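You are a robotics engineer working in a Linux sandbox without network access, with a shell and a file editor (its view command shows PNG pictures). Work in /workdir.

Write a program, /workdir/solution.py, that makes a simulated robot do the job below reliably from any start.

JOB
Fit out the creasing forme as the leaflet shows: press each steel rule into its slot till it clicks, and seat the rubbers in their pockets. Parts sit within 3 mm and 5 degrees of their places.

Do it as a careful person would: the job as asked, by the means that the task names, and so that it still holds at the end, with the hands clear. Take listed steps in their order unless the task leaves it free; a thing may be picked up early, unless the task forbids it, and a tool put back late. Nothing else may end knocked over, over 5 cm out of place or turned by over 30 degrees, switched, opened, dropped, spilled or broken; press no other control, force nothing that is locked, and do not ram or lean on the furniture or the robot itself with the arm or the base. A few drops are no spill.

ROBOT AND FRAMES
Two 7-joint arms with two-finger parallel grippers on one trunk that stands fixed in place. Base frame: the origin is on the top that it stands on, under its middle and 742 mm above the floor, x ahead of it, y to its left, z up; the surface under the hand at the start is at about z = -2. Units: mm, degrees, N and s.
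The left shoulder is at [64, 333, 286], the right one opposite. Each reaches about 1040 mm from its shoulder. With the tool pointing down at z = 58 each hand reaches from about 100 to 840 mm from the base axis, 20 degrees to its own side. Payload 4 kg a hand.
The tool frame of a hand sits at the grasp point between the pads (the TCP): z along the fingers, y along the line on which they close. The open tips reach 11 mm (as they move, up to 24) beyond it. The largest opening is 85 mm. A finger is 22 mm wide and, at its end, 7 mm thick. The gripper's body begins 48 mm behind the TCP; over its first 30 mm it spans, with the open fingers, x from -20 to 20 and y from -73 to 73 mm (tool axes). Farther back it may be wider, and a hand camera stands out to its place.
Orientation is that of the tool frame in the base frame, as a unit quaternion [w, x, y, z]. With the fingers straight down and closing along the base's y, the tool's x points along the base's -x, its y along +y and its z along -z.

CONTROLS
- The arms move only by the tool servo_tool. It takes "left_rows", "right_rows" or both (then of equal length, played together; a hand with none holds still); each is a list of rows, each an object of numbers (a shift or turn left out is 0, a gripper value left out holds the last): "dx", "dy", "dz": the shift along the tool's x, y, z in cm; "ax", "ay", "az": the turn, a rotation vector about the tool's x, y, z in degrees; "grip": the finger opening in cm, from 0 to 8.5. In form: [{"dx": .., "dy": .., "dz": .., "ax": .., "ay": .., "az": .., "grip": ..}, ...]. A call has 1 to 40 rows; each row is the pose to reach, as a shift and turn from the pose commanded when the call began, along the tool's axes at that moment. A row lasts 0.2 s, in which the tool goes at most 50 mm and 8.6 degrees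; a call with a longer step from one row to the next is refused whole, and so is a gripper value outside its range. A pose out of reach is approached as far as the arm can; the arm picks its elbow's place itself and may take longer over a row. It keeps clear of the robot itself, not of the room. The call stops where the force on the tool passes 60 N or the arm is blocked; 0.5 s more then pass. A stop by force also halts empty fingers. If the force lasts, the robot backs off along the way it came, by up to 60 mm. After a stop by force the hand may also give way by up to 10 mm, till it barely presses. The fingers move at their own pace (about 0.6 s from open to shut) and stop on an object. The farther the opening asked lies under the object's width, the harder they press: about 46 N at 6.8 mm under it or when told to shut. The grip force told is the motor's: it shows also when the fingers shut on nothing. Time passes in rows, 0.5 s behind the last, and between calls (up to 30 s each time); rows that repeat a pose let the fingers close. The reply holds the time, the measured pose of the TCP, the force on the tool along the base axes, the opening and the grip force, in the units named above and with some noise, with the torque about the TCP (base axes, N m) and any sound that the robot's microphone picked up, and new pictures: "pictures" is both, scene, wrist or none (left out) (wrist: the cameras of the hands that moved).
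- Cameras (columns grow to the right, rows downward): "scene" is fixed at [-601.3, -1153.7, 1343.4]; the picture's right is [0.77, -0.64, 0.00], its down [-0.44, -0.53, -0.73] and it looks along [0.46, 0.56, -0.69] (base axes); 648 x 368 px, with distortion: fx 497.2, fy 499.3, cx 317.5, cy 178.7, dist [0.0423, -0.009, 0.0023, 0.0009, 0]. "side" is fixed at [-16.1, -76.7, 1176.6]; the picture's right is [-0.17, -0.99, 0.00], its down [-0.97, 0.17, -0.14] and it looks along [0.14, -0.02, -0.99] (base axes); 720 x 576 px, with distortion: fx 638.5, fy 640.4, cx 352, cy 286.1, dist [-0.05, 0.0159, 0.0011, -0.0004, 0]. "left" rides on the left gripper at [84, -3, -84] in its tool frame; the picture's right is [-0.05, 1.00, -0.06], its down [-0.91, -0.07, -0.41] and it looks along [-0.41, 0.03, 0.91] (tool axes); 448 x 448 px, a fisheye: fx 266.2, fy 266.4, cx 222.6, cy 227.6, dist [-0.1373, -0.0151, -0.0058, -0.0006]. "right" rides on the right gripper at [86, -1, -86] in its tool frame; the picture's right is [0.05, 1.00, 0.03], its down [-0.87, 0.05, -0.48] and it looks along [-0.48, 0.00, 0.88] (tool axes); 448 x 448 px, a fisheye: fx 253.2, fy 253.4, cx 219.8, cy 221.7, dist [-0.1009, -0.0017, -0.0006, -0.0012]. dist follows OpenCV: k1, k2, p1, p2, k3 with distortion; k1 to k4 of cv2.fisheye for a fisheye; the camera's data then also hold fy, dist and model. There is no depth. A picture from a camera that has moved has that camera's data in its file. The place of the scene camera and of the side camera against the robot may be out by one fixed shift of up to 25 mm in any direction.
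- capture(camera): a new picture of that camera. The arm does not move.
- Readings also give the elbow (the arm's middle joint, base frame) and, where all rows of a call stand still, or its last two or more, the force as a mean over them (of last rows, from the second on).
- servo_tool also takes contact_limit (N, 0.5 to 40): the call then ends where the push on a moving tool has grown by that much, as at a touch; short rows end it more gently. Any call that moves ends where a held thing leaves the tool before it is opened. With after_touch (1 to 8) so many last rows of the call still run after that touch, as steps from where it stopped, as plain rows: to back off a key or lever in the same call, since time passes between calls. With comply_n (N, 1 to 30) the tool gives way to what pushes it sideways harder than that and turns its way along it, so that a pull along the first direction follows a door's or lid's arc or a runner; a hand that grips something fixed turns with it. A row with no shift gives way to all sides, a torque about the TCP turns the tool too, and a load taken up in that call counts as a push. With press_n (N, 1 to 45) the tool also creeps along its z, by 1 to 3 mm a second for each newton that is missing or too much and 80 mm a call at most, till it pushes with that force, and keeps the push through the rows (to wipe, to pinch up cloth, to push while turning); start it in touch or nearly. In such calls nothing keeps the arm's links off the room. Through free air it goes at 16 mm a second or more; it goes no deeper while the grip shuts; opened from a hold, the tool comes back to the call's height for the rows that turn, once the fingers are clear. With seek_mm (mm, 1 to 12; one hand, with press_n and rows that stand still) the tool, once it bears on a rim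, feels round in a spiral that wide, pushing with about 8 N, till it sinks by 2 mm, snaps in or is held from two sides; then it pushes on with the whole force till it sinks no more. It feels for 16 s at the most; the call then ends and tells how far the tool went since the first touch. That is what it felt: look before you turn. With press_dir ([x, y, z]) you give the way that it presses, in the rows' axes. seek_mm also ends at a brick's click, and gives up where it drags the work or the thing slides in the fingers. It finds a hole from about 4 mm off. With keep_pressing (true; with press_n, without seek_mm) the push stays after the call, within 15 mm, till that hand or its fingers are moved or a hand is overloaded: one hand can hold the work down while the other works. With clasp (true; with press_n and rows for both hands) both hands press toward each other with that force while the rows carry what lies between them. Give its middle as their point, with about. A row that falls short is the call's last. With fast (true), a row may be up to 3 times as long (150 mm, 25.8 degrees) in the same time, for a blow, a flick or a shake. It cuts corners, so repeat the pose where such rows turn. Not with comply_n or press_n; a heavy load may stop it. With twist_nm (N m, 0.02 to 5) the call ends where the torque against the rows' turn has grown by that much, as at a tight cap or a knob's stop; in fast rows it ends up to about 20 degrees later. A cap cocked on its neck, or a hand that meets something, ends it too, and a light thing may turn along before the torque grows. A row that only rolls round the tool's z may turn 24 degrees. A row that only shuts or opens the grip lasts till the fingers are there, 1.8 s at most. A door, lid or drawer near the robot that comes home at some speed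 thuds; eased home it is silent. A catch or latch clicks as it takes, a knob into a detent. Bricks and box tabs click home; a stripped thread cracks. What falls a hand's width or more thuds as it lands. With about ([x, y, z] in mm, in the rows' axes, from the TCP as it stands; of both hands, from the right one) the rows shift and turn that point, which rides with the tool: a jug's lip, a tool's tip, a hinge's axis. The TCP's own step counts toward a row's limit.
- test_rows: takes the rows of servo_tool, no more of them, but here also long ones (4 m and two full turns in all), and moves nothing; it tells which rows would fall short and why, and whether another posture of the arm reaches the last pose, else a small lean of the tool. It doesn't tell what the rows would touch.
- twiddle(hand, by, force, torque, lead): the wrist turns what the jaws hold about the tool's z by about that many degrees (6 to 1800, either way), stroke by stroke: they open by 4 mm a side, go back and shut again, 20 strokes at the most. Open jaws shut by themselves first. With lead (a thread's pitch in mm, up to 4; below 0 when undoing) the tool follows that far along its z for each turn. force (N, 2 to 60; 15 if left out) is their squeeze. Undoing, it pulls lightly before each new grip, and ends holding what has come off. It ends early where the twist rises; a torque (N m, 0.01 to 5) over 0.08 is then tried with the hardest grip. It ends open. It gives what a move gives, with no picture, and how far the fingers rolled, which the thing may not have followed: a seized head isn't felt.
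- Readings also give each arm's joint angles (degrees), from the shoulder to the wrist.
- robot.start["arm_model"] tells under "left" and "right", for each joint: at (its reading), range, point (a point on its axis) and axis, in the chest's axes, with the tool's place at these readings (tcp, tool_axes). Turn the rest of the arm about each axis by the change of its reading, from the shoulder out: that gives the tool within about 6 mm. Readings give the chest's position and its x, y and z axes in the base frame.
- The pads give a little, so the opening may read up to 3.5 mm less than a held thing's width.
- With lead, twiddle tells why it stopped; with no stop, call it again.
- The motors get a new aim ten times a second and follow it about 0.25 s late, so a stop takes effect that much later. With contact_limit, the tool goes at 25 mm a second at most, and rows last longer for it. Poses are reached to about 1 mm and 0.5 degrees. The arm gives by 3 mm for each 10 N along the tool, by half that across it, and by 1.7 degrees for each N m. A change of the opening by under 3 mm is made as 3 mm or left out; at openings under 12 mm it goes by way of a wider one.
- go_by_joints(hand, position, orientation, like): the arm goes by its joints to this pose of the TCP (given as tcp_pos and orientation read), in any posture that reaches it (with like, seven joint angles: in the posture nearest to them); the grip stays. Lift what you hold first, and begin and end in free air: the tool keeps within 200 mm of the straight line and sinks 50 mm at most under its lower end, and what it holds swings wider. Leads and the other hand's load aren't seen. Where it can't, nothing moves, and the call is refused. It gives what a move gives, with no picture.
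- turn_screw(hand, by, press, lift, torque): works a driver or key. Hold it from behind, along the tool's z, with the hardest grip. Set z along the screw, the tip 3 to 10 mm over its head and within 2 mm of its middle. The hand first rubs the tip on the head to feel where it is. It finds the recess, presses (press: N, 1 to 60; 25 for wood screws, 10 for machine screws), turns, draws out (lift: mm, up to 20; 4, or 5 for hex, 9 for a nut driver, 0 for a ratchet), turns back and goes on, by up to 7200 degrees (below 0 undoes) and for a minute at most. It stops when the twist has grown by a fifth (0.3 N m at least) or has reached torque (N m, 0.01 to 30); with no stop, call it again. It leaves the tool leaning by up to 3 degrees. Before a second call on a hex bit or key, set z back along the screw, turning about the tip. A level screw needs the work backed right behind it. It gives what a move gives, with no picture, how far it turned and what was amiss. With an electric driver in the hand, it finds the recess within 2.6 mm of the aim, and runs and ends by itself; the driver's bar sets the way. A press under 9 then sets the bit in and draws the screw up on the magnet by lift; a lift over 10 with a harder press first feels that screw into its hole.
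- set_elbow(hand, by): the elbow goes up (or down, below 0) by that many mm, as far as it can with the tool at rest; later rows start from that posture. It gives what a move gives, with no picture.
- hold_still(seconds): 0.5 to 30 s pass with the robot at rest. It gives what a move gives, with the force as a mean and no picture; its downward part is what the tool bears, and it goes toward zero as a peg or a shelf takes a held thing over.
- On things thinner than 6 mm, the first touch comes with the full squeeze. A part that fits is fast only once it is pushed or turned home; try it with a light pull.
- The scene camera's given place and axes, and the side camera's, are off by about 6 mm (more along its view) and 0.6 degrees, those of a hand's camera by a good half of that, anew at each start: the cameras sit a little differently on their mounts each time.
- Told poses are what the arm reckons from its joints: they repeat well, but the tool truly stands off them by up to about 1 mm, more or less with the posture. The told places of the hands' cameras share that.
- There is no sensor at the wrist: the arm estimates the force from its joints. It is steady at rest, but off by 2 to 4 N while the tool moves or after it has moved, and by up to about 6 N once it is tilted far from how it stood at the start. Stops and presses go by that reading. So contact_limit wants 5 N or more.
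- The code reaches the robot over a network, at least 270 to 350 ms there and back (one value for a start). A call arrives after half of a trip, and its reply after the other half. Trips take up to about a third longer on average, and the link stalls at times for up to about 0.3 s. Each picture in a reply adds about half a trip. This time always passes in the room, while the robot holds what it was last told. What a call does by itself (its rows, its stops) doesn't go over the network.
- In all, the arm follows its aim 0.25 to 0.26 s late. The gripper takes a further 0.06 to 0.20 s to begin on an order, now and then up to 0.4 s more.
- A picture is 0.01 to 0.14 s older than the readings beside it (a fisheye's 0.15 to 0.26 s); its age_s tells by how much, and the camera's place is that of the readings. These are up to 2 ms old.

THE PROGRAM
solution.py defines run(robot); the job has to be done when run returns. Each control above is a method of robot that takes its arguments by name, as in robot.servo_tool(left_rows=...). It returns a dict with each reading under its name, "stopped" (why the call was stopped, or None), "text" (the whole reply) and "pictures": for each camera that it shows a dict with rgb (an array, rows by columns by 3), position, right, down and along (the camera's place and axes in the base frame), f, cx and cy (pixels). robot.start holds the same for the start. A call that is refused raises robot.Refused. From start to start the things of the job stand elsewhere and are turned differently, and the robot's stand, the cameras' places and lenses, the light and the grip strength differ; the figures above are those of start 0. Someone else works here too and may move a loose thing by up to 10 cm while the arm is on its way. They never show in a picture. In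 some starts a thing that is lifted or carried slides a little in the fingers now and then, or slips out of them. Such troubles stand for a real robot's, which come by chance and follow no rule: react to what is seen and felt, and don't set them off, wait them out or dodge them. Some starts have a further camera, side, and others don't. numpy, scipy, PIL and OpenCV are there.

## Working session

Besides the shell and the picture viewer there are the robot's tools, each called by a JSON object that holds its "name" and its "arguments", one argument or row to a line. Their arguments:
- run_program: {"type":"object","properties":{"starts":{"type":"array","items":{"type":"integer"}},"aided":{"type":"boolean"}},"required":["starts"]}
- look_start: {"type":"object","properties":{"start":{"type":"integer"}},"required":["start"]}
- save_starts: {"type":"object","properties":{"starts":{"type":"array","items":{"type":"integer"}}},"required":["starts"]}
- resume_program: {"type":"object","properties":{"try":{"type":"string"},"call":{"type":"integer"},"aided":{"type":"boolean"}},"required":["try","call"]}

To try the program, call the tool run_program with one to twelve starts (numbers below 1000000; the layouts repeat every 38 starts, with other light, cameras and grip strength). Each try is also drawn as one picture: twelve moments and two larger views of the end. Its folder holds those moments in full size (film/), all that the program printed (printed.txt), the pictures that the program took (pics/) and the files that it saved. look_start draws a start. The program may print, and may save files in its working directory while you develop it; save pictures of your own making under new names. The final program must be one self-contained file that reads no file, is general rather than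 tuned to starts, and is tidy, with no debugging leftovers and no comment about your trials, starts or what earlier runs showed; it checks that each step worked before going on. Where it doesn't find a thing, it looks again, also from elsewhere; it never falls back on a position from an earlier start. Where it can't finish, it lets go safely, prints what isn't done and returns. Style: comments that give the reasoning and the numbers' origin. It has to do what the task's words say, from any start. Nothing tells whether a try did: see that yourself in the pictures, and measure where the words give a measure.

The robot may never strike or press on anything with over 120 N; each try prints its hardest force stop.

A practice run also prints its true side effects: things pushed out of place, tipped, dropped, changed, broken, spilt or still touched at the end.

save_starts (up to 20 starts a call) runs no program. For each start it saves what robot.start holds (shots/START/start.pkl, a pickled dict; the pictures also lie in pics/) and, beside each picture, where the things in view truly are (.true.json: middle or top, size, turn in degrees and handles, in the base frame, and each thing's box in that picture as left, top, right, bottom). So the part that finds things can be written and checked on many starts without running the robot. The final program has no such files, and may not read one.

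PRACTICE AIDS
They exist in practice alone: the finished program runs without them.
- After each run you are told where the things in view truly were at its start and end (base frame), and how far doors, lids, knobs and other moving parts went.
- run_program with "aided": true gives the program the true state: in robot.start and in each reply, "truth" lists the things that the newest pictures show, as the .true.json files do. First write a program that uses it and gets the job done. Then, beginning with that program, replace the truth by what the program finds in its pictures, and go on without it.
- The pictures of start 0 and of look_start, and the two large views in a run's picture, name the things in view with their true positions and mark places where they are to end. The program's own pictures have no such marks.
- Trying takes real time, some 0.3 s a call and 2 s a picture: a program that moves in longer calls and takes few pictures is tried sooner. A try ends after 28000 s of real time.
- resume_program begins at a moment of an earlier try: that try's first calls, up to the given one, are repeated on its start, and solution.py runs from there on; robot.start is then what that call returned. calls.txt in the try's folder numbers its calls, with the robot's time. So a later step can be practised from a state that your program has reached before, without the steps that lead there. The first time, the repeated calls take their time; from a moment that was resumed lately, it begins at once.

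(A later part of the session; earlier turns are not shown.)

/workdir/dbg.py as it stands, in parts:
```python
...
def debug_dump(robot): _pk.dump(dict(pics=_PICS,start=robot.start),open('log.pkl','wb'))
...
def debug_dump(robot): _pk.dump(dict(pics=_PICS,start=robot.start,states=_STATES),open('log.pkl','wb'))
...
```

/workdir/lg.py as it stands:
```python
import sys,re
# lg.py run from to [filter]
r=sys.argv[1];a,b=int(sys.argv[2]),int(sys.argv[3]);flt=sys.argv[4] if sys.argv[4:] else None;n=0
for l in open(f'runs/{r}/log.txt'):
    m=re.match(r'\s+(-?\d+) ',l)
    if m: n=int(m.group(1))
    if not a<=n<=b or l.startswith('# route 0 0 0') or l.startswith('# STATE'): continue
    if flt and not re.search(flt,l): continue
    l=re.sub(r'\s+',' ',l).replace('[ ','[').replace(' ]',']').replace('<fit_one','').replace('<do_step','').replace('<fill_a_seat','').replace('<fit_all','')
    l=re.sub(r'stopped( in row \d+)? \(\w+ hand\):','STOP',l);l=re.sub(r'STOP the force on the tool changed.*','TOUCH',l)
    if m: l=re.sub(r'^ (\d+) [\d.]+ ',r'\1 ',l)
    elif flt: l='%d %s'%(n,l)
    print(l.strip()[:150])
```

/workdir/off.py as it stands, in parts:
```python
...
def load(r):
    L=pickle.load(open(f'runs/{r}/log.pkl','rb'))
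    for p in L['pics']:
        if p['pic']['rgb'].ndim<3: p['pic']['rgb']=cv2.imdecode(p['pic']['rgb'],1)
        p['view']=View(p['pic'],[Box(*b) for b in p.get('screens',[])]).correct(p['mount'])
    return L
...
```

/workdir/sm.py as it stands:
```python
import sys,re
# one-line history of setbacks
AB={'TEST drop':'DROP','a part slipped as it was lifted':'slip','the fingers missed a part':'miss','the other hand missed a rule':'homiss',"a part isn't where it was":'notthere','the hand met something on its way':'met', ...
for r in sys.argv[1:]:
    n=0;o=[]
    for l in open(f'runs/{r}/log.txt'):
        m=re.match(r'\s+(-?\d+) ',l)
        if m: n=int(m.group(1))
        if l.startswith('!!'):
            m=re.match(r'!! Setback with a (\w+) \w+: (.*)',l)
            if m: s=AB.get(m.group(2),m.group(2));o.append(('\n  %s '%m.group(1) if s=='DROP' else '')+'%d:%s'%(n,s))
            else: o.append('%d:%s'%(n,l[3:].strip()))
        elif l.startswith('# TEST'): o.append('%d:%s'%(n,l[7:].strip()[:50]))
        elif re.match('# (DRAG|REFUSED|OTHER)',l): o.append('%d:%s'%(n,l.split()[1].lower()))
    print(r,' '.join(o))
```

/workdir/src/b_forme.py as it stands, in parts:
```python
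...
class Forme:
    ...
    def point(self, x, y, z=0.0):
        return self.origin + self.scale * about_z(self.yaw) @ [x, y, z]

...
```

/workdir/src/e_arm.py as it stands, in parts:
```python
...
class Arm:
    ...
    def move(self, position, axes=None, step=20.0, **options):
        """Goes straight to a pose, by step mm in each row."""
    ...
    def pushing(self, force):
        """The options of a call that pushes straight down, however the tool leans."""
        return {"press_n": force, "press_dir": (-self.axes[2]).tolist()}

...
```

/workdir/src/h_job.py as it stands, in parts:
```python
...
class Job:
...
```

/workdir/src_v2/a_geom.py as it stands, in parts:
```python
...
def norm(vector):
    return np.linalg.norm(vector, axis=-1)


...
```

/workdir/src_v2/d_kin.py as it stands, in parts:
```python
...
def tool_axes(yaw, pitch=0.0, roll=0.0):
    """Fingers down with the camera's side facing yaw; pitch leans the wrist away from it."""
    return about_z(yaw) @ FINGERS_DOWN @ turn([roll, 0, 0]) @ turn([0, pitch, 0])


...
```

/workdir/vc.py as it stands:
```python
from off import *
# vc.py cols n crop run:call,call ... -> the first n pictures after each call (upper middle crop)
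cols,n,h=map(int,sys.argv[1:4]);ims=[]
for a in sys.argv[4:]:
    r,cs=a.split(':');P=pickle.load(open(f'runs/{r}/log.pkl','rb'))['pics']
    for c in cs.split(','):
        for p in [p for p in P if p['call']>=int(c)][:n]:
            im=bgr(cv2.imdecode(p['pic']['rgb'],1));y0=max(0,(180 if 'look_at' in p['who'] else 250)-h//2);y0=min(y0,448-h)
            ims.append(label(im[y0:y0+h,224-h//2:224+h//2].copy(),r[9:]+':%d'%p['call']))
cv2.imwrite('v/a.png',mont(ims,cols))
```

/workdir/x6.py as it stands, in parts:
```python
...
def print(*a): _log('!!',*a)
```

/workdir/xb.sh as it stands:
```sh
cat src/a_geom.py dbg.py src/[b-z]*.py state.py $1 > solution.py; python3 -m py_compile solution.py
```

{"name": "run_program", "arguments": {
  "starts": [11,8,14,16],
  "aided": true
}}

```text
start 11: the program ran to its end; ended at 5527 s after 2225 calls; force stops 2, the hardest at 174 N; side effects: none; picture: runs/026_start11/film.png
truly, at the start (base frame, mm): ejection rubber middle [343.0, 268.0, 7.0], turned 87.0 degrees; ejection rubber middle [219.0, -310.0, 7.0], turned 67.0 degrees; ejection rubber middle [496.0, 365.0, 7.0], turned -41.0 degrees; ejection rubber middle [496.0, -235.0, 7.0], turned 56.0 degrees; ejection rubber middle [180.0, 53.0, 7.0], turned 126.0 degrees; ejection rubber middle [265.0, 473.0, 7.0], turned -152.0 degrees; long creasing rule middle [299.0, 409.0, 17.0], turned 92.0 degrees; long creasing rule middle [300.0, 376.0, 17.0], turned 92.0 degrees; long creasing rule middle [300.0, 344.0, 17.0], turned 92.0 degrees; long creasing rule middle [301.0, 311.0, 17.0], turned 92.0 degrees; medium creasing rule middle [302.0, -177.0, 17.0], turned 87.0 degrees; medium creasing rule middle [336.0, -179.0, 17.0], turned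 87.0 degrees; medium creasing rule middle [371.0, -181.0, 17.0], turned 87.0 degrees; medium creasing rule middle [405.0, -182.0, 17.0], turned 87.0 degrees; short creasing rule middle [298.0, -260.0, 17.0], turned 87.0 degrees; short creasing rule middle [332.0, -261.0, 17.0], turned 87.0 degrees
truly, at the end (base frame, mm): ejection rubber middle [345.0, 167.0, 22.0], turned -101.0 degrees; ejection rubber middle [343.0, 108.0, 21.0], turned -92.0 degrees; ejection rubber middle [341.0, 51.0, 21.0], turned 88.0 degrees; ejection rubber middle [339.0, -7.0, 22.0], turned 88.0 degrees; ejection rubber middle [270.0, 53.0, 21.0], turned 88.0 degrees; ejection rubber middle [415.0, 164.0, 21.0], turned -91.0 degrees; long creasing rule middle [345.0, 201.0, 16.0], turned 88.0 degrees; long creasing rule middle [351.0, 262.0, 0.0], turned 93.0 degrees; long creasing rule middle [340.0, 17.0, 16.0], turned -92.0 degrees; long creasing rule middle [302.0, 311.0, 17.0], turned 92.0 degrees; medium creasing rule middle [247.0, 54.0, 16.0], turned 88.0 degrees; medium creasing rule middle [293.0, 53.0, 16.0], turned -92.0 degrees; medium creasing rule middle [392.0, 165.0, 16.0], turned -92.0 degrees; medium creasing rule middle [438.0, 164.0, 16.0], turned 88.0 degrees; short creasing rule middle [295.0, 110.0, 16.0], turned 88.0 degrees; short creasing rule middle [291.0, -5.0, 16.0], turned 88.0 degrees

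start 8: the program ran to its end; ended at 3202 s after 1251 calls; force stops 2, the hardest at 68 N; side effects: none; picture: runs/026_start8/film.png
truly, at the start (base frame, mm): ejection rubber middle [325.0, 416.0, 6.0], turned 75.0 degrees; ejection rubber middle [72.0, 79.0, 6.0], turned -26.0 degrees; ejection rubber middle [76.0, 185.0, 6.0], turned 164.0 degrees; ejection rubber middle [132.0, -13.0, 6.0], turned -152.0 degrees; ejection rubber middle [57.0, -166.0, 6.0], turned -167.0 degrees; ejection rubber middle [199.0, -315.0, 6.0], turned -42.0 degrees; long creasing rule middle [379.0, -389.0, 16.0], turned -92.0 degrees; long creasing rule middle [380.0, -355.0, 16.0], turned -92.0 degrees; long creasing rule middle [381.0, -322.0, 16.0], turned -92.0 degrees; long creasing rule middle [382.0, -288.0, 16.0], turned -92.0 degrees; medium creasing rule middle [302.0, 247.0, 16.0], turned 100.0 degrees; medium creasing rule middle [267.0, 241.0, 16.0], turned 100.0 degrees; medium creasing rule middle [232.0, 235.0, 16.0], turned 100.0 degrees; medium creasing rule middle [197.0, 229.0, 16.0], turned 100.0 degrees; short creasing rule middle [288.0, 331.0, 16.0], turned 100.0 degrees; short creasing rule middle [253.0, 325.0, 16.0], turned 100.0 degrees
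truly, at the end (base frame, mm): ejection rubber middle [320.0, -10.0, 21.0], turned 91.0 degrees; ejection rubber middle [323.0, -130.0, 21.0], turned 92.0 degrees; ejection rubber middle [318.0, 49.0, 21.0], turned 91.0 degrees; ejection rubber middle [322.0, -70.0, 21.0], turned 92.0 degrees; ejection rubber middle [249.0, -72.0, 21.0], turned -88.0 degrees; ejection rubber middle [392.0, 51.0, 21.0], turned -89.0 degrees; long creasing rule middle [322.0, -106.0, 16.0], turned -89.0 degrees; long creasing rule middle [319.0, 13.0, 16.0], turned -89.0 degrees; long creasing rule middle [321.0, -34.0, 16.0], turned -89.0 degrees; long creasing rule middle [318.0, 85.0, 16.0], turned 91.0 degrees; medium creasing rule middle [416.0, 52.0, 16.0], turned 91.0 degrees; medium creasing rule middle [368.0, 50.0, 16.0], turned -89.0 degrees; medium creasing rule middle [224.0, -72.0, 16.0], turned -89.0 degrees; medium creasing rule middle [272.0, -71.0, 16.0], turned -88.0 degrees; short creasing rule middle [287.0, 331.0, 16.0], turned 100.0 degrees; short creasing rule middle [252.0, 325.0, 16.0], turned 100.0 degrees

start 14: the program ran to its end; ended at 7543 s after 2814 calls; force stops 0; side effects: none; picture: runs/026_start14/film.png
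truly, at the start (base frame, mm): ejection rubber middle [608.0, 115.0, 7.0], turned -97.0 degrees; ejection rubber middle [418.0, 93.0, 7.0], turned 42.0 degrees; ejection rubber middle [505.0, 198.0, 7.0], turned 96.0 degrees; ejection rubber middle [327.0, -311.0, 7.0], turned 29.0 degrees; ejection rubber middle [159.0, -103.0, 7.0], turned 36.0 degrees; ejection rubber middle [122.0, 73.0, 7.0], turned 118.0 degrees; long creasing rule middle [292.0, 249.0, 18.0], turned 101.0 degrees; long creasing rule middle [299.0, 215.0, 18.0], turned 101.0 degrees; long creasing rule middle [306.0, 181.0, 18.0], turned 101.0 degrees; long creasing rule middle [312.0, 148.0, 18.0], turned 101.0 degrees; medium creasing rule middle [152.0, -377.0, 18.0], turned 94.0 degrees; medium creasing rule middle [188.0, -374.0, 18.0], turned 94.0 degrees; medium creasing rule middle [225.0, -372.0, 18.0], turned 94.0 degrees; medium creasing rule middle [261.0, -370.0, 18.0], turned 94.0 degrees; short creasing rule middle [158.0, -463.0, 18.0], turned 94.0 degrees; short creasing rule middle [194.0, -461.0, 18.0], turned 94.0 degrees
truly, at the end (base frame, mm): ejection rubber middle [318.0, -196.0, 22.0], turned -95.0 degrees; ejection rubber middle [335.0, -14.0, 23.0], turned -95.0 degrees; ejection rubber middle [330.0, -75.0, 22.0], turned 85.0 degrees; ejection rubber middle [324.0, -135.0, 23.0], turned -95.0 degrees; ejection rubber middle [288.0, -75.0, 23.0], turned 84.0 degrees; ejection rubber middle [122.0, 73.0, 7.0], turned 118.0 degrees; long creasing rule middle [339.0, 22.0, 17.0], turned 85.0 degrees; long creasing rule middle [332.0, -50.0, 17.0], turned -95.0 degrees; long creasing rule middle [328.0, -99.0, 17.0], turned 85.0 degrees; long creasing rule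 middle [321.0, -171.0, 17.0], turned -95.0 degrees; medium creasing rule middle [386.0, -19.0, 17.0], turned -95.0 degrees; medium creasing rule middle [287.0, -133.0, 18.0], turned 85.0 degrees; medium creasing rule middle [274.0, -130.0, 17.0], turned -96.0 degrees; medium creasing rule middle [434.0, -23.0, 17.0], turned 85.0 degrees; short creasing rule middle [369.0, -200.0, 17.0], turned 85.0 degrees; short creasing rule middle [268.0, -191.0, 17.0], turned 85.0 degrees

start 16: the program ran to its end; ended at 8073 s after 3069 calls; force stops 0; side effects: none; picture: runs/026_start16/film.png
truly, at the start (base frame, mm): ejection rubber middle [253.0, 448.0, 6.0], turned -85.0 degrees; ejection rubber middle [406.0, -342.0, 6.0], turned 162.0 degrees; ejection rubber middle [126.0, -184.0, 6.0], turned -70.0 degrees; ejection rubber middle [475.0, 277.0, 6.0], turned -38.0 degrees; ejection rubber middle [364.0, 347.0, 6.0], turned 46.0 degrees; ejection rubber middle [402.0, 502.0, 6.0], turned 29.0 degrees; long creasing rule middle [239.0, 398.0, 17.0], turned 98.0 degrees; long creasing rule middle [244.0, 362.0, 17.0], turned 98.0 degrees; long creasing rule middle [249.0, 326.0, 17.0], turned 98.0 degrees; long creasing rule middle [254.0, 290.0, 17.0], turned 98.0 degrees; medium creasing rule middle [212.0, -252.0, 17.0], turned 105.0 degrees; medium creasing rule middle [249.0, -242.0, 17.0], turned 105.0 degrees; medium creasing rule middle [287.0, -232.0, 17.0], turned 105.0 degrees; medium creasing rule middle [324.0, -223.0, 17.0], turned 105.0 degrees; short creasing rule middle [236.0, -341.0, 17.0], turned 105.0 degrees; short creasing rule middle [273.0, -331.0, 17.0], turned 105.0 degrees
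truly, at the end (base frame, mm): ejection rubber middle [298.0, 135.0, 22.0], turned 87.0 degrees; ejection rubber middle [287.0, -57.0, 22.0], turned -93.0 degrees; ejection rubber middle [293.0, 71.0, 22.0], turned -93.0 degrees; ejection rubber middle [291.0, 7.0, 22.0], turned -93.0 degrees; ejection rubber middle [211.0, 11.0, 22.0], turned 87.0 degrees; ejection rubber middle [377.0, 130.0, 22.0], turned -93.0 degrees; long creasing rule middle [239.0, 398.0, 17.0], turned 98.0 degrees; long creasing rule middle [246.0, 342.0, 15.0], turned 98.0 degrees; long creasing rule middle [249.0, 326.0, 17.0], turned 98.0 degrees; long creasing rule middle [254.0, 290.0, 17.0], turned 98.0 degrees; medium creasing rule middle [351.0, 132.0, 16.0], turned -93.0 degrees; medium creasing rule middle [402.0, 129.0, 16.0], turned 87.0 degrees; medium creasing rule middle [186.0, 13.0, 16.0], turned 87.0 degrees; medium creasing rule middle [237.0, 10.0, 16.0], turned 87.0 degrees; short creasing rule middle [236.0, -341.0, 17.0], turned 105.0 degrees; short creasing rule middle [273.0, -331.0, 17.0], turned 105.0 degrees
```

```bash
cd /workdir; python3 sm.py $(ls runs | grep ^026) | cut -c1-330
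```

```text
026_start11 
  long 54:DROP 77:stopped 113:refused 125:ok long 133:slip 
  long 156:DROP 187:ok long 
  long 200:DROP 208:drag 208:a part is out of reach 270:drag 270:a part is out of reach 328:drag 328:a part is out of reach 386:drag 386:a part is out of reach 444:drag 444:a part is out of reach 502:drag 502:a part is out of reach 560:drag 560:a part is out of reach 618:drag 618:a part is out of reach 676:drag 676:a part is out
  medium 864:DROP 895:ok medium 
  medium 905:DROP 953:ok medium 
  medium 963:DROP 1021:noclick 1053:stopped 1076:refused 1077:refused 1102:ok medium 
  medium 1113:DROP 1157:ok medium 
  short 1167:DROP 1197:ok short 
  short 1207:DROP 1231:refused 1232:refused 1234:refused 1234:refused 1236:stopped 1290:refused 1335:noclick 1389:ok short 
  short 1405:DROP 1431:stopped 1473:ok short 
  short 1488:DROP 1508:refused 1557:noclick 1603:ok short 
  red 1615:DROP 1646:ok red 1649:notthere 
  red 1670:DROP 1714:ok red 
  red 1724:DROP 1755:ok red 
  red 1766:DROP 1783:met 1801:miss 1821:met 1840:met 1877:ok red 
  red 1931:DROP 1974:ok red 
  red 1989:DROP 2023:ok red 
  green 2048:DROP 2079:ok green 2079:drag 2100:drag 2121:drag 2141:drag 
  green 2173:DROP 2206:ok green 2216:All rules are clicked in and all rubbers seated.
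026_start14 
  long 57:DROP 92:ok long 
  long 102:DROP 140:refused 141:refused 154:ok long 
  long 164:DROP 258:ok long 
  long 268:DROP 318:ok long 323:notthere 334:notthere 351:refused 
  medium 354:DROP 374:miss 414:ok medium 
  medium 429:DROP 708:refused 709:refused 710:refused 711:refused 938:ok medium 
  medium 948:DROP 953:refused 954:refused 955:refused 1101:refused 1102:refused 1102:refused 1103:refused 1485:noclick 1524:refused 1525:refused 1550:ok medium 
  medium 1560:DROP 1584:slip 1603:slip 1628:slip 1643:slip 1658:slip 1673:slip 1692:slip 1712:slip 1733:slip 1755:miss 1782:slip 1790:FAILED medium too many setbacks with a medium rule 
  short 1803:DROP 1831:ok short 
  short 1843:DROP 1886:ok short 
  short 1897:DROP 1923:refused 1924:stopped 1944:refused 1945:refused 1947:refused 1947:refused 1994:noclick 2044:ok short 
  short 2059:DROP 2130:noclick 2151:refused 2152:refused 2177:ok short 
  red 2191:DROP 2223:ok red 
  red 2233:DROP 2277:ok red 
  red 2290:DROP 2301:drag 2343:ok red 
  red 2357:DROP 2387:ok red 
  green 2409:DROP 2423:drag 2449:drag 2474:drag 2525:refused 2526:refused 2527:refused 2528:refused 2553:drag 2578:drag 2596:drag 2623:drag 2648:drag 2674:drag 2699:drag 2751:drag 2775:FAILED green too many setbacks with a green rubber 2787:All rules are clicked in and all rubbers seated.
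026_start16 
  long 55:DROP 66:drag 66:a part is out of reach 125:drag 125:a part is out of reach 182:drag 182:a part is out of reach 238:drag 238:a part is out of reach 295:drag 295:a part is out of reach 351:drag 351:a part is out of reach 408:drag 408:a part is out of reach 464:drag 464:a part is out of reach 521:drag 521:a part is out of
  medium 705:DROP 1005:refused 1006:refused 1007:refused 1008:refused 1213:ok medium 
  medium 1223:DROP 1445:refused 1446:refused 1447:refused 1448:refused 1764:ok medium 
  medium 1774:DROP 1820:miss 1895:noclick 1917:refused 1918:refused 1936:met 1965:refused 1993:ok medium 
  medium 2014:DROP 2080:noclick 2131:ok medium 
  short 2143:DROP 2319:refused 2334:drag 2334:a part is out of reach 2513:refused 2514:refused 2615:refused 2615:refused 2616:refused 2616:refused 2619:refused 2620:refused 2621:refused 2624:FAILED short the arm falls short of a pose 
  red 2635:DROP 2661:ok red 
  red 2674:DROP 2707:ok red 
  red 2718:DROP 2749:ok red 
  red 2759:DROP 2785:ok red 2824:ok red 
  green 2843:DROP 2871:ok green 
  green 2881:DROP 2892:drag 2944:ok green 2982:ok green 3018:refused 3030:ok red 3047:All rules are clicked in and all rubbers seated.
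026_start8 
  long 54:DROP 77:stopped 107:refused 107:refused 120:ok long 
  long 131:DROP 178:ok long 
  long 189:DROP 215:ok long 
  long 225:DROP 267:ok long 
  medium 283:DROP 318:ok medium 
  medium 335:DROP 362:stopped 405:ok medium 
  medium 420:DROP 442:refused 443:refused 445:refused 445:refused 482:noclick 531:ok medium 
  medium 541:DROP 589:ok medium 
  short 607:DROP 628:miss 651:miss 670:miss 689:miss 711:miss 730:miss 749:miss 772:miss 791:miss 810:miss 832:miss 843:FAILED short too many setbacks with a short rule 
  red 855:DROP 882:ok red 
  red 894:DROP 933:ok red 944:stopped 982:nosink 1014:ok red 
  red 1029:DROP 1066:ok red 1096:stopped 1132:ok red 
  green 1155:DROP 1194:ok green 
  green 1204:DROP 1232:ok green 1245:All rules are clicked in and all rubbers seated.
```

```bash
cd /workdir && grep -n "passed\|60 N\|blocked" runs/026_start11/log.txt runs/026_start8/log.txt | cut -c1-230; python3 lg.py 026_start11 2206 2225 "INSPECT"; python3 vc.py 6 3 220 026_start11:200 026_start16:55,705,1223,2143 026_start14:429,948,1560,2409 026_start8:607
```

```text
runs/026_start11/log.txt:2229:  1549 3841.2 r bear<press_home<press_on_edge [303.1 101.6  46.7] y87.9 t31 g 0.0 0 F [ 4 -4  2] stopped in row 4 (right hand): the force on the tool passed its limit  
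runs/026_start11/log.txt:3090:  2147 5351.1 l move<drag<fit_one [467.  312.3  70. ] y-132.3 t13 g 0.0 27 F [ 1  0 -2] stopped in row 8 (left hand): the force on the tool passed its limit a 
runs/026_start8/log.txt:1578:  1096 2824.5 l go_by_joints<leg<leg [ 576.6 -108.9  279.1] y69.0 t33 g 76.8 1 F [ 4 -1 -1] stopped (left hand): the force on the tool passed its limit at 68 N (t 
runs/026_start8/log.txt:1588:  1103 2847.6 r go_by_joints<leg<leg [ 568.6 -118.8  177.3] y-4.5 t42 g 17.3 0 F [2 0 0] stopped (right hand): the force on the tool passed its limit at 60 N ( 
2216 # INSPECT (0, 84, 0) 0.7540983606557377 [0.64 0.71 0.33] [-1.99 -0.15 -0.56]
2216 # INSPECT (0, -96, 0) 0.9385113268608415 [-0.52 -1.23 -0.97] [13.55 0.61 -0.75]
2216 # INSPECT (0, 24, 0) 0.9075342465753427 [0.47 0.17 -1.92] [4.66 -0.72 -0.04]
2216 # INSPECT (0, -36, 0) 0.8852459016393442 [0.21 0.12 -1.68] [3.43 -0.39 -0.5]
2216 # INSPECT (-74, -36, 90) 0.853658536585366 [-0.78 0.23 -1.73] [1.83 -1.84 -0.26]
2216 # INSPECT (74, 84, 90) 0.8333333333333333 [-0.03 -0.36 -1.41] [2.72 0.97 0.05]
```

View /workdir/v/a.png

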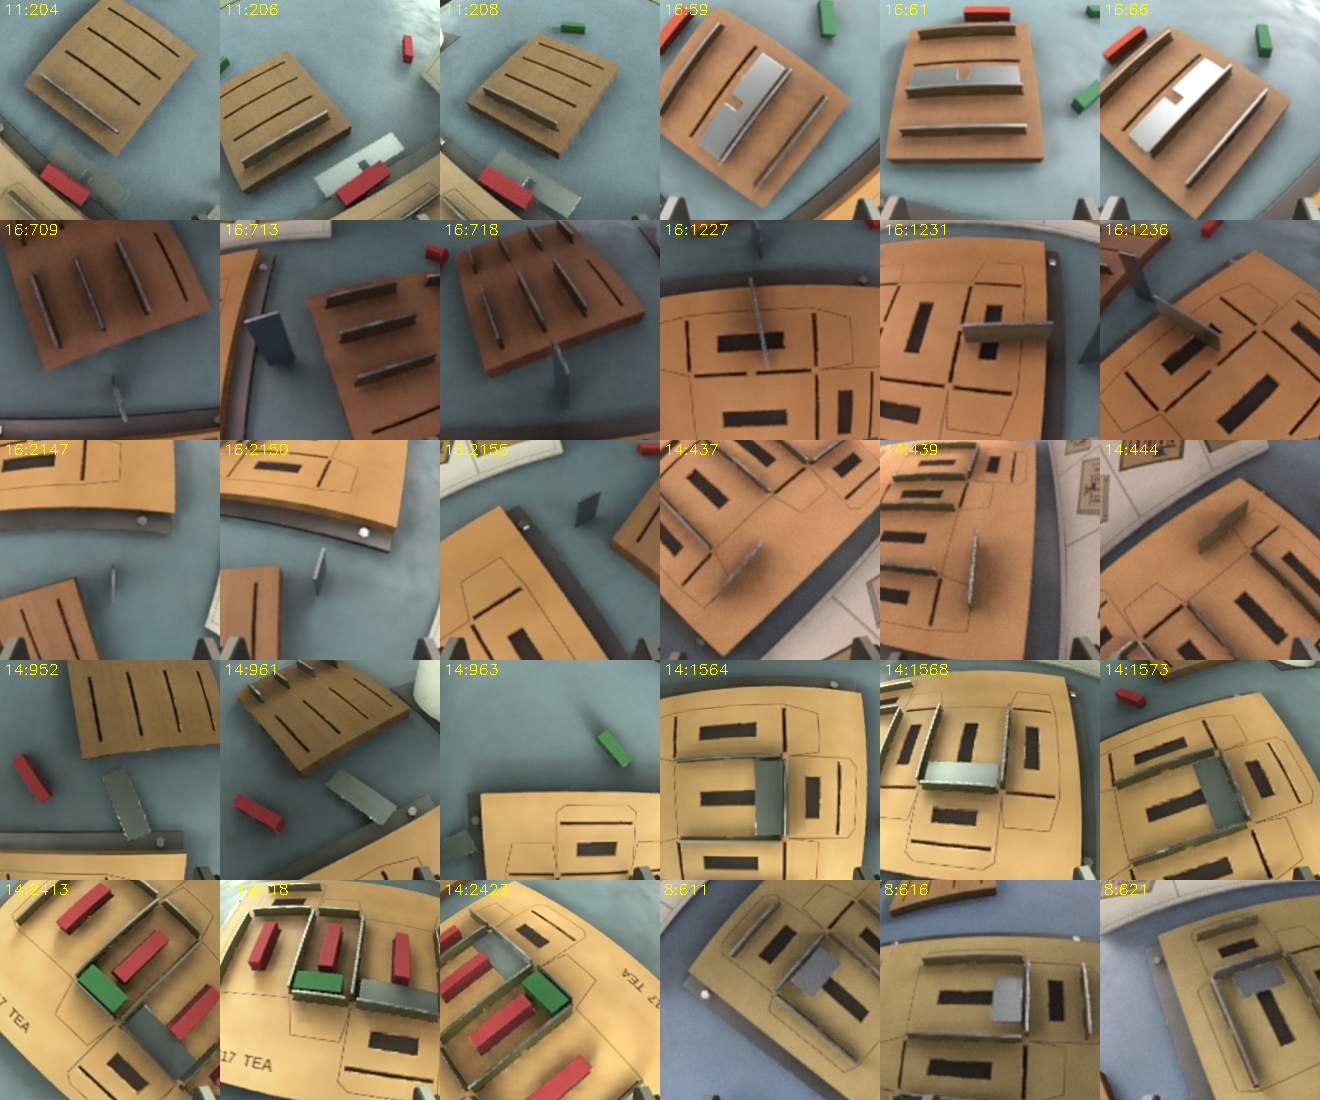

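```bash
cd /workdir && f() { python3 lg.py $1 $2 $3 | grep -v "go_by_joints\|route\|picture\|look_at" | cut -c1-130; echo; }; f 026_start14 1561 1604; f 026_start8 608 652; f 026_start14 2410 2450; f 026_start11 2138 2150; python3 lg.py 026_start14 429 470 "^# (plate|edge)"; python3 lg.py 026_start16 1223 1260 "^# (plate|edge)"
```

```text
1561 l move<back_off<let_go [290.7 -151.7 107.5] y-94.0 t4 g 12.0 0 F [2 -2 -2]
# plate [288.51 -130.58 19.3 83.69 1.3 4.81] 0.5897625
# PLAN medium left [288.42 -130.6 18.31] [0. 1. 0.] 270 0 20 [-22.92 27.32 -0.] 33.51536817884038
1574 l grip<take [327. -48.7 86.8] y-109.3 t45 g 33.9 0 F [0 -1 0]
# plate [289.02 -131.64 19.32 85.78 0. -0.] 0.6424459
1580 l move<settle<take [287.8 -154.5 53.3] y85.5 t20 g 33.6 0 F [0 -2 0]
1581 l move<touch<take [287.5 -153.9 42.7] y85.5 t20 g 33.6 0 F [-1 -1 2] TOUCH
1582 l grip<take [284.1 -154.2 43.3] y85.5 t20 g 25.5 13 F [-6 -1 4]
1583 l move<take [283.4 -154. 52.3] y85.6 t20 g 24.0 9 F [-8 -2 -9]
1584 l move<take [293.9 -155. 112.6] y86.4 t20 g 19.5 0 F [1 -3 -1]
!! Setback with a medium rule: a part slipped as it was lifted
1585 l move<back_off<let_go [293.4 -155. 111.9] y86.3 t20 g 19.5 0 F [0 -2 0]
# plate [287.82 -131.01 20.49 84. -0.27 5.12] 0.5710924
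# PLAN medium left [287.73 -130.99 18.31] [-0. 1. -0.] 270 180 8 [20.2 26.3 -0.] 33.51536817884038
1596 l grip<take [330.2 -41.8 86.6] y-108.9 t45 g 33.6 0 F [0 -2 1]
# plate [286.53 -130.43 19.32 84.53 0. -0.] 0.6386647
1600 l move<settle<take [288.4 -109.8 52.4] y-95.6 t8 g 33.6 0 F [0 0 2]
1601 l move<touch<take [288.9 -110.4 41.4] y-95.6 t8 g 33.6 0 F [-1 -1 2] TOUCH
1602 l grip<take [288.2 -110.5 42.2] y-95.4 t8 g 25.5 13 F [-3 -4 2]
1603 l move<take [289. -109.8 57.4] y-95.6 t8 g 19.5 0 F [-1 -2 0]
!! Setback with a medium rule: a part slipped as it was lifted
1604 l move<back_off<let_go [288.9 -110.5 107.4] y-95.6 t8 g 19.5 0 F [0 -2 0]

608 r move<back_off<let_go [358.3 63.3 105.6] y-86.1 t10 g 12.2 0 F [1 3 -2]
# plate [352.33 49.15 17.01 91.58 -0.37 0.74] 0.7353056
# PLAN short right [352.32 49.16 16.59] [0. -1. -0.] 90 90 20 [-0. -25.96 -1.14] 49.615383300645355
622 r grip<take [252.2 99.6 85.5] y-16.7 t45 g 49.3 0 F [3 0 0]
# plate [352.33 49.92 17.88 91.96 0. -0.] 0.66463697
626 r move<settle<take [353.4 49.8 50.6] y-178.3 t20 g 49.3 0 F [1 1 -1]
627 r move<touch<take [353.4 50.2 44.1] y-178.3 t20 g 49.3 0 F [0 0 1] TOUCH
628 r grip<take [353.2 49.5 44.1] y-178.3 t20 g 35.2 0 F [1 2 0]
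!! Setback with a short rule: the fingers missed a part
629 r move<back_off<let_go [353.1 49.8 106.2] y-178.3 t20 g 35.2 0 F [1 0 -4]
# plate [352.39 49.11 16.92 91.59 1.64 -3.91] 0.6888071
# PLAN short left [352.46 49.09 16.59] [0. -1. -0.] 90 90 20 [-0. -25.96 -1.14] 49.615383300645355
645 l grip<take [156.6 713.2 452.5] y75.9 t0 g 49.9 0 F [0 -4 2]
# plate [352.33 48.75 17.58 91.78 0. -0.] 0.69485015
649 l move<settle<take [353.2 48.9 51.1] y-178.0 t20 g 49.9 0 F [0 -3 1]
650 l move<touch<take [353.1 49.3 44.] y-178.0 t20 g 49.9 0 F [0 -1 2] TOUCH
651 l grip<take [353.1 49.3 43.9] y-178.0 t20 g 34.9 0 F [0 -2 2]
!! Setback with a short rule: the fingers missed a part
652 l move<back_off<let_go [352.9 48.4 105.4] y-178.0 t20 g 34.9 0 F [0 -2 -1]

2410 l move<back_off<let_go [288.8 -73.8 107.5] y61.3 t2 g 22.5 0 F [1 -2 0]
# fallen rubber [-72.5 107.5 7.21] [0. 0. 1.] 0.0
# fallen rubber [291.16 -68.37 24.28] [0.12 0.99 -0.09] 0.7807308970099668
# DRAG [291.16 -68.37 23.36] [0. 1. -0.] [-49.33 -24.33 0.]
2424 l grip<drag [353.8 3.6 69.1] y-130.1 t45 g 0.0 21 F [0 -2 0]
2426 l move<settle<drag [290.6 -68.4 65.4] y-93.9 t0 g 0.0 22 F [0 -3 0]
2427 l move<touch<drag [291.5 -68.4 52.8] y-93.9 t0 g 0.0 17 F [-2 -3 0] TOUCH
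2428 l move<drag [236.9 -96.2 41.] y-93.6 t0 g 0.0 22 F [3 0 7]
2429 l press<ease<drag [235.1 -96.9 41.2] y-93.8 t0 g 0.0 21 F [1 -1 3]
2430 l move<back_off<drag [235.2 -96.8 107.4] y-93.8 t0 g 0.0 21 F [0 -2 -2]
# fallen rubber [288.53 -72.7 23.84] [0.01 0.99 -0.15] 0.8608058608058609
# fallen rubber [289.28 -73.11 22.77] [-0.01 1. 0.02] 0.8506944444444445
# DRAG [289.28 -73.11 23.36] [-0. 1. 0.] [-54.72 5.52 0.]
2450 l grip<drag [353.7 3.3 69.4] y-130.5 t45 g 0.0 22 F [-2 -2 2]

# fallen rubber [404.31 295.77 4.82] [0.05 1. -0.06] 0.7142857142857143
# DRAG [404.31 295.77 5.48] [0. 1. -0.] [19.99 0.77 0.]
2142 l grip<drag [378. 389.2 69.8] y-76.6 t45 g 0.0 27 F [1 1 0]
2145 l move<settle<drag [404. 295.4 47.2] y-133.0 t0 g 0.0 27 F [1 0 -1]
2146 l move<touch<drag [404.9 295.7 35.] y-132.9 t0 g 0.0 27 F [0 0 0] TOUCH
2147 l move<drag [467. 312.3 70.] y-132.3 t13 g 0.0 27 F [1 0 -2] STOP the force on the tool passed its limit a
2148 l press<ease<drag [468.7 310.8 63.8] y-132.5 t13 g 0.0 26 F [2 0 0]
2149 l move<back_off<drag [468.7 311.2 108.4] y-132.4 t13 g 0.0 27 F [1 -1 0]

444 # plate [464.53 -214.52 4.67 90.73 -9.06 22.04] 0.24193305
444 # edge [475.88 -246.93 10.52 141.56 11.74 0.] 0.06937273
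455 # plate [364.98 105.46 -0.75 62.16 -0.11 1.55] 0.17796642
455 # edge [249.83 94.72 0.16 68.76 24.36 0.] 0.043820888
467 # plate [461.99 -205.38 12.76 90.03 -11.25 5.67] 0.2553835
467 # edge [579.96 -265.34 54.94 83.4 -8.61 0.] 0.10327509
1236 # plate [300.99 -150.86 -0.57 45.6 -7.21 -3.03] 0.19735973
1236 # edge [276.62 -71.35 40.36 94.07 1.08 0.] 0.35979623
1245 # plate [108.7 -7.62 8.41 176.82 -11.9 12.56] 0.18448858
1245 # edge [299.9 3.67 9.32 171.56 -12.8 0.] 0.10458099
1254 # plate [469.64 -184.51 11.77 81.41 2.42 -52.24] 0.28642115
1254 # edge [362.36 -121.12 3.83 183.64 5.9 0.] 0.20459196
```

```bash
cd /workdir && ls runs/026_start11; grep -E "^(214[3-8]) " runs/026_start11/calls.txt; grep -E "^(1096|1103) " runs/026_start8/calls.txt; python3 lg.py 026_start11 2079 2146 "DRAG|drag" | cut -c1-120;  python3 lg.py 026_start8 1086 1106 | cut -c1-130; python3 lg.py 026_start11 1538 1556 | cut -c1-120
```

```text
calls.txt
film
film.png
log.pkl
log.txt
pics
printed.txt
solution.py
2143 5340.2 s go_by_joints
2144 5341.6 s go_by_joints
2145 5344.4 s servo_tool
2146 5348.5 s servo_tool
2147 5351.1 s servo_tool
2148 5353.0 s servo_tool
1096 2824.5 s go_by_joints
1103 2847.6 s go_by_joints
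2079 # DRAG [426.64 341.4 5.48] [-0. 1. 0.] [-9.48 -17.61 0.]
2080 l grip<drag [270.2 52.9 103.9] y-91.9 t0 g 0.0 26 F [1 -1 0]
2083 l move<settle<drag [426.1 341.7 46.8] y-88.3 t0 g 0.0 25 F [0 0 0]
2084 l move<touch<drag [426.3 341.3 34.9] y-88.3 t0 g 0.0 26 F [1 0 1] TOUCH
2085 l move<drag [417.7 323.1 34.8] y-87.9 t0 g 0.0 26 F [4 4 7]
2086 l press<ease<drag [416.7 321.5 34.8] y-88.1 t0 g 0.0 26 F [3 2 3]
2087 l move<back_off<drag [415.3 321.6 107.] y-88.2 t0 g 0.0 25 F [1 -1 -1]
2100 # DRAG [419.91 326.63 5.48] [0. 1. -0.] [-9.58 -17.55 0.]
2101 l grip<drag [383.2 416.6 69.3] y-71.5 t45 g 0.0 29 F [2 2 0]
2104 l move<settle<drag [420.3 326.3 47.] y-133.5 t0 g 0.0 29 F [1 0 0]
2105 l move<touch<drag [420.2 326. 34.9] y-133.5 t0 g 0.0 29 F [0 0 1] TOUCH
2106 l move<drag [410.8 308.1 34.5] y-133.8 t0 g 0.0 26 F [3 4 7]
2107 l press<ease<drag [410.1 306.8 34.7] y-133.8 t0 g 0.0 26 F [3 1 3]
2108 l move<back_off<drag [409. 306.8 106.5] y-133.8 t0 g 0.0 29 F [0 0 0]
2121 # DRAG [412.98 312.42 5.48] [-0. 1. 0.] [-9.81 -17.43 0.]
2122 l grip<drag [380.9 403.4 70.2] y-73.8 t45 g 0.0 29 F [1 0 0]
2124 l move<settle<drag [413.5 312.3 47.] y-134.4 t0 g 0.0 29 F [1 -1 1]
2125 l move<touch<drag [412.9 312.6 34.9] y-134.4 t0 g 0.0 29 F [1 -1 2] TOUCH
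2126 l move<drag [403.2 293.2 34.7] y-134.2 t0 g 0.0 29 F [4 3 5]
2127 l press<ease<drag [402.5 292.4 34.9] y-134.2 t0 g 0.0 29 F [3 2 3]
2128 l move<back_off<drag [401.6 292.1 107.3] y-134.2 t0 g 0.0 29 F [1 0 0]
2141 # DRAG [404.31 295.77 5.48] [0. 1. -0.] [19.99 0.77 0.]
2142 l grip<drag [378. 389.2 69.8] y-76.6 t45 g 0.0 27 F [1 1 0]
2145 l move<settle<drag [404. 295.4 47.2] y-133.0 t0 g 0.0 27 F [1 0 -1]
2146 l move<touch<drag [404.9 295.7 35.] y-132.9 t0 g 0.0 27 F [0 0 0] TOUCH
1086 l go_by_joints<leg<travel [224.2 -146.1 67.] y9.6 t45 g 85.1 0 F [1 -2 -3]
1087 picture 165 look_at<look_round<look_for_rubber
# route 0.06 0.2 0 -20.15509438915788
1088 l go_by_joints<leg<travel [228.1 -156.8 100.8] y13.6 t46 g 85.1 0 F [2 -3 -1]
1089 l go_by_joints<leg<leg [399.4 -210.9 86.] y-47.8 t34 g 85.1 0 F [2 0 0]
1090 l go_by_joints<leg<leg [398.9 -89. 196.6] y-126.3 t57 g 85.1 0 F [3 -1 0]
1091 l go_by_joints<leg<travel [349.5 -32.3 67.2] y-105.2 t45 g 85.1 0 F [0 -2 -1]
1092 picture 166 look_at<look_round<look_for_rubber
# fallen rubber [323.35 -128.86 21.82] [-0. 0.36 0.93] 0.8863636363636364
# SEATED [-0.13 0.39 1.26] 21.075075641230352
# INSPECT (0, 84, 0) 0.919732441471572 [-0.47 -0.09 0.69] [5.48 0.32 0.35]
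# SEATED [-0.47 -0.09 0.69] 0.36397335182118645
# INSPECT (0, 24, 0) 0.8840579710144928 [0.37 0.32 0.04] [5.57 -1.65 0.48]
# SEATED [0.37 0.32 0.04] 0.3963900491199472
# PLAN red left [323.35 -128.86 25.13] [-0. 0.36 0.93] 0 90 0 [0. 0. 19.12] 61.53794666767896
1093 l grip<take [349.6 -32.3 67.6] y-105.3 t45 g 62.1 0 F [0 -2 -1]
# route 0.5 0.2 0 -24.941331046200137
1094 l go_by_joints<leg<travel [389.2 -129.5 415.6] y-169.1 t72 g 62.1 0 F [1 1 2]
1095 l go_by_joints<leg<leg [684.9 -132.3 330.5] y22.4 t57 g 62.1 0 F [3 1 0]
1096 l go_by_joints<leg<leg [576.6 -108.9 279.1] y69.0 t33 g 76.8 1 F [4 -1 -1] STOP the force on the tool passed its limit at 68 
!! Setback with a red rubber: the arm was stopped on its way
1097 l move<back_off<let_go [576.7 -110. 283.] y68.7 t34 g 67.5 4 F [4 -3 3]
# route 0.2 0 0 20
1098 l go_by_joints<leg<travel [543.8 -59.6 330.2] y71.9 t30 g 67.2 0 F [2 -2 -1]
1099 l go_by_joints<leg<leg [544.5 506.7 381.9] y76.4 t15 g 67.2 0 F [-1 -2 -2]
1100 l go_by_joints<leg<leg [156. 712.9 452.7] y76.0 t0 g 67.2 0 F [1 -1 -1]
# route 0 1 0 -20.811693090277227
1101 r go_by_joints<leg<travel [473.3 -372.5 748.3] y-140.1 t88 g 17.3 0 F [4 -1 0]
1102 r go_by_joints<leg<leg [644.7 -201.2 452.1] y-47.2 t72 g 17.3 0 F [4 -1 1]
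1103 r go_by_joints<leg<leg [568.6 -118.8 177.3] y-4.5 t42 g 17.3 0 F [2 0 0] STOP the force on the tool passed its limit at 60 N 
# no view [590.2 -109.96 12.77] the arm was stopped on its way
1104 r go_by_joints<leg<leg [602.4 -446.7 265.4] y-27.7 t46 g 17.3 0 F [4 -1 0]
1105 r go_by_joints<leg<leg [444. -662.2 323.9] y-53.6 t38 g 17.3 0 F [2 1 0]
1106 r go_by_joints<leg<leg [156.4 -712.3 453.5] y-76.0 t0 g 17.3 0 F [2 1 -2]
# route 0 0.2 0 -21.012402493296026
1538 r bear<press_home<put [294. 102.4 43.7] y89.5 t35 g 2.0 30 F [-1 -3 51]
1539 r press<ease<press_home [293.7 102. 43.9] y89.4 t34 g 2.0 30 F [4 8 1]
1540 r bear<press_home<put [293.7 102.1 43.9] y89.4 t34 g 2.0 29 F [3 5 4]
1541 r grip<put<_test_put [293.7 102.1 43.8] y89.4 t34 g 13.9 0 F [3 0 -3]
1542 r move<put<_test_put [293.5 97. 53.2] y89.2 t32 g 13.9 0 F [2 -1 -4]
1543 r move<put<_test_put [294.2 103.6 103.7] y88.4 t30 g 13.9 0 F [3 -1 -3]
1544 r grip<press_on_edge<put [294.4 103.6 103.7] y88.4 t30 g 0.0 29 F [3 -1 -3]
1545 r move<settle<press_on_edge [297.6 103.2 65.2] y88.4 t30 g 0.0 29 F [3 -4 -3]
1546 r move<touch<press_on_edge [297.3 103.9 53.3] y88.5 t30 g 0.0 29 F [3 -3 -2] TOUCH
1547 r bear<press_home<press_on_edge [297.7 103.8 52.5] y88.6 t31 g 0.0 29 F [1 -4 11]
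1548 r bear<press_home<press_on_edge [301.4 102.9 46.8] y88.2 t30 g 0.0 29 F [6 -5 15]
1549 r bear<press_home<press_on_edge [303.1 101.6 46.7] y87.9 t31 g 0.0 0 F [4 -4 2] STOP the force on the tool passed i
1550 r bear<press_home<press_on_edge [303.6 101.7 46.8] y88.1 t32 g 0.0 0 F [0 -12 31]
1551 r bear<press_home<press_on_edge [303.8 101.5 46.7] y88.1 t32 g 0.3 1 F [-3 -12 44]
1552 r bear<press_home<press_on_edge [303.7 101.5 46.7] y88.2 t33 g 0.0 0 F [-2 -11 48]
1553 r bear<press_home<press_on_edge [303.9 101.4 46.7] y88.2 t33 g 0.0 1 F [-2 -8 50]
1554 r bear<press_home<press_on_edge [303.9 101.3 46.6] y88.4 t33 g 0.0 0 F [-2 -6 53]
1555 r press<ease<press_home [303.7 95.1 46.6] y88.0 t31 g 0.0 0 F [4 -2 4]
1556 r bear<press_home<press_on_edge [303.8 95.1 46.5] y88.1 t31 g 0.0 0 F [3 -3 5]
```

```bash
cd /workdir && cat mkcases.py; cat > t_ins.py <<'EOF'
from off import *
import re,os
for r in sorted(os.listdir('runs')):
    if r[:3] not in sys.argv[1:]: continue
    P={p['call']:p for p in pickle.load(open(f'runs/{r}/log.pkl','rb'))['pics'] if 'inspect' in p['who']};n=0;o=[];p=None
    for l in open(f'runs/{r}/log.txt'):
        m=re.match(r'\s+(-?\d+) ',l)
        if m: n=int(m.group(1));p=P.get(n,p)
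        if l.startswith('# INSPECT'):
            v=[float(x) for x in re.findall(r'-?\d+\.?\d*(?:e-?\d+)?',l)];f=Forme(p['forme']);c=f.point(v[0],v[1],5)
            T=[t for t in p['truth'] if t['name'].startswith('ej') and norm(t['centre']-c)<8]
            if T:
                t=T[0]['tilt'];t=min(t,180-t);o.append((t,round(abs(v[7])),round(v[6],1)))
    print(r,'flat:',sorted(x[1] for x in o if x[0]<2),'z',min(x[2] for x in o),max(x[2] for x in o if x[0]<2),'tilted:',[x for x in o if x[0]>=2]) if o else 0
EOF
python3 t_ins.py 024 026
cat > x8.py <<'EOF'
def run(robot):
  try:
    j=Job(robot);c=j.cell;a=c.arms['left'];print(a.joints,a.position)
    r=a.move(a.position+1.15*np.array([19.99,.77,0]),tool_axes(-133),3,contact_limit=18,**a.pushing(6));print(a.joints,a.position,r['stopped'])
  finally: debug_dump(robot)
EOF
sh xb.sh x8.py
```

```text
from off import *
# collects every look_round (3 views) that follows a setback with a rule
import re
out={}
for r in sys.argv[1:]:
    L=pickle.load(open(f'runs/{r}/log.pkl','rb'));P=L['pics'];n=0
    for l in open(f'runs/{r}/log.txt'):
        m=re.match(r'\s+(-?\d+) ',l)
        if m: n=int(m.group(1))
        m=re.match(r'!! Setback with a (\w+) \w+: (.*)',l)
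        if m:
            Q=[p for p in P if p['call']>n][:3]
            if len(Q)==3 and all('look_round' in p['who'] for p in Q):
                out[r[:3]+'_'+r[9:],n]=dict(kind=m.group(1),why=m.group(2),pics=Q,state=L['states'][max(k for k in L['states'] if k<=n)])
old=pickle.load(open('cases.pkl','rb')) if os.path.exists('cases.pkl') else {}
old.update(out);pickle.dump(old,open('cases.pkl','wb'));print(len(old))
024_start0 flat: [1, 2, 2, 3, 3, 4, 4, 4, 8] z -1.2 1.4 tilted: [(2, 3, 1.5)]
024_start12 flat: [0, 0, 1, 1, 2, 2, 2, 3, 3, 6] z -0.4 0.7 tilted: []
024_start13 flat: [0, 1, 2, 2, 2, 3, 5, 7, 9, 17] z -1.4 0.5 tilted: []
024_start3 flat: [1, 1, 1, 2, 2, 3, 4, 7, 10] z -1.6 -0.6 tilted: [(2, 3, -0.2)]
024_start6 flat: [0, 0, 0, 0, 1, 1, 1, 2, 2, 2, 2, 2, 4, 6] z -2.5 0.7 tilted: [(64, 29, -2.5), (2, 10, 0.7)]
024_start9 flat: [0, 1, 1, 1, 1, 1, 2, 2, 3, 6] z -2.3 1.4 tilted: []
026_start11 flat: [2, 3, 3, 4, 5, 7] z -1.9 -1.4 tilted: [(85, 1, -0.3), (8, 4, 1.1), (90, 6, 2.9), (85, 4, 0.1), (8, 14, -1.0), (85, 2, 0.3), (8, 14, -1.0)]
026_start14 flat: [1, 1, 2, 2, 3, 4, 4, 6] z -1.6 -0.2 tilted: []
026_start16 flat: [0, 1, 1, 1, 1, 1, 1, 2, 2, 2, 3, 3, 3, 3, 3, 4, 4, 5, 5, 5, 5, 6, 11] z -1.1 2.6 tilted: [(48, 10, 1.6)]
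026_start8 flat: [1, 1, 1, 2, 2, 2, 3, 4, 6, 10] z -0.2 1.2 tilted: [(20, 18, 1.5), (5, 5, 0.7), (5, 6, 0.8), (5, 9, 0.7)]
```

{"name": "resume_program", "arguments": {
  "try": "026_start11",
  "call": 2146
}}

```text
start 11: the program ran to its end; ended at 5385 s after 1 calls; force stops 4, the hardest at 64 N; side effects: kf short3 was dropped, not set down; picture: runs/027_start11/film.png
truly, at the start (base frame, mm): ejection rubber middle [343.0, 268.0, 7.0], turned 87.0 degrees; ejection rubber middle [219.0, -310.0, 7.0], turned 67.0 degrees; ejection rubber middle [496.0, 365.0, 7.0], turned -41.0 degrees; ejection rubber middle [496.0, -235.0, 7.0], turned 56.0 degrees; ejection rubber middle [180.0, 53.0, 7.0], turned 126.0 degrees; ejection rubber middle [265.0, 473.0, 7.0], turned -152.0 degrees; long creasing rule middle [299.0, 409.0, 17.0], turned 92.0 degrees; long creasing rule middle [300.0, 376.0, 17.0], turned 92.0 degrees; long creasing rule middle [300.0, 344.0, 17.0], turned 92.0 degrees; long creasing rule middle [301.0, 311.0, 17.0], turned 92.0 degrees; medium creasing rule middle [302.0, -177.0, 17.0], turned 87.0 degrees; medium creasing rule middle [336.0, -179.0, 17.0], turned 87.0 degrees; medium creasing rule middle [371.0, -181.0, 17.0], turned 87.0 degrees; medium creasing rule middle [405.0, -182.0, 17.0], turned 87.0 degrees; short creasing rule middle [298.0, -260.0, 17.0], turned 87.0 degrees; short creasing rule middle [332.0, -261.0, 17.0], turned 87.0 degrees
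truly, at the end (base frame, mm): ejection rubber middle [334.0, 270.0, 7.0], turned 85.0 degrees; ejection rubber middle [342.0, 108.0, 23.0], turned 90.0 degrees; ejection rubber middle [450.0, 254.0, 7.0], turned 87.0 degrees; ejection rubber middle [341.0, -5.0, 26.0], turned 88.0 degrees; ejection rubber middle [270.0, 53.0, 21.0], turned 88.0 degrees; ejection rubber middle [404.0, 363.0, 5.0], turned 11.0 degrees; long creasing rule middle [345.0, 201.0, 16.0], turned 88.0 degrees; long creasing rule middle [348.0, 316.0, 15.0], turned -96.0 degrees; long creasing rule middle [340.0, 17.0, 16.0], turned -92.0 degrees; long creasing rule middle [302.0, 313.0, 17.0], turned 93.0 degrees; medium creasing rule middle [308.0, -103.0, 0.0], turned 87.0 degrees; medium creasing rule middle [345.0, -19.0, 17.0], turned 76.0 degrees; medium creasing rule middle [409.0, -38.0, 17.0], turned 83.0 degrees; medium creasing rule middle [453.0, 106.0, 17.0], turned 89.0 degrees; short creasing rule middle [299.0, -31.0, 17.0], turned 22.0 degrees; short creasing rule middle [332.0, -90.0, 0.0], turned 87.0 degrees
[ -4.4  36.  -13.7 125.2  23.1  21.1 104.5] [403.7 295.9  25. ]
[ -6.   37.8 -15.  121.1  22.8  23.8 105.9] [426.4 297.1  23.5] None
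```

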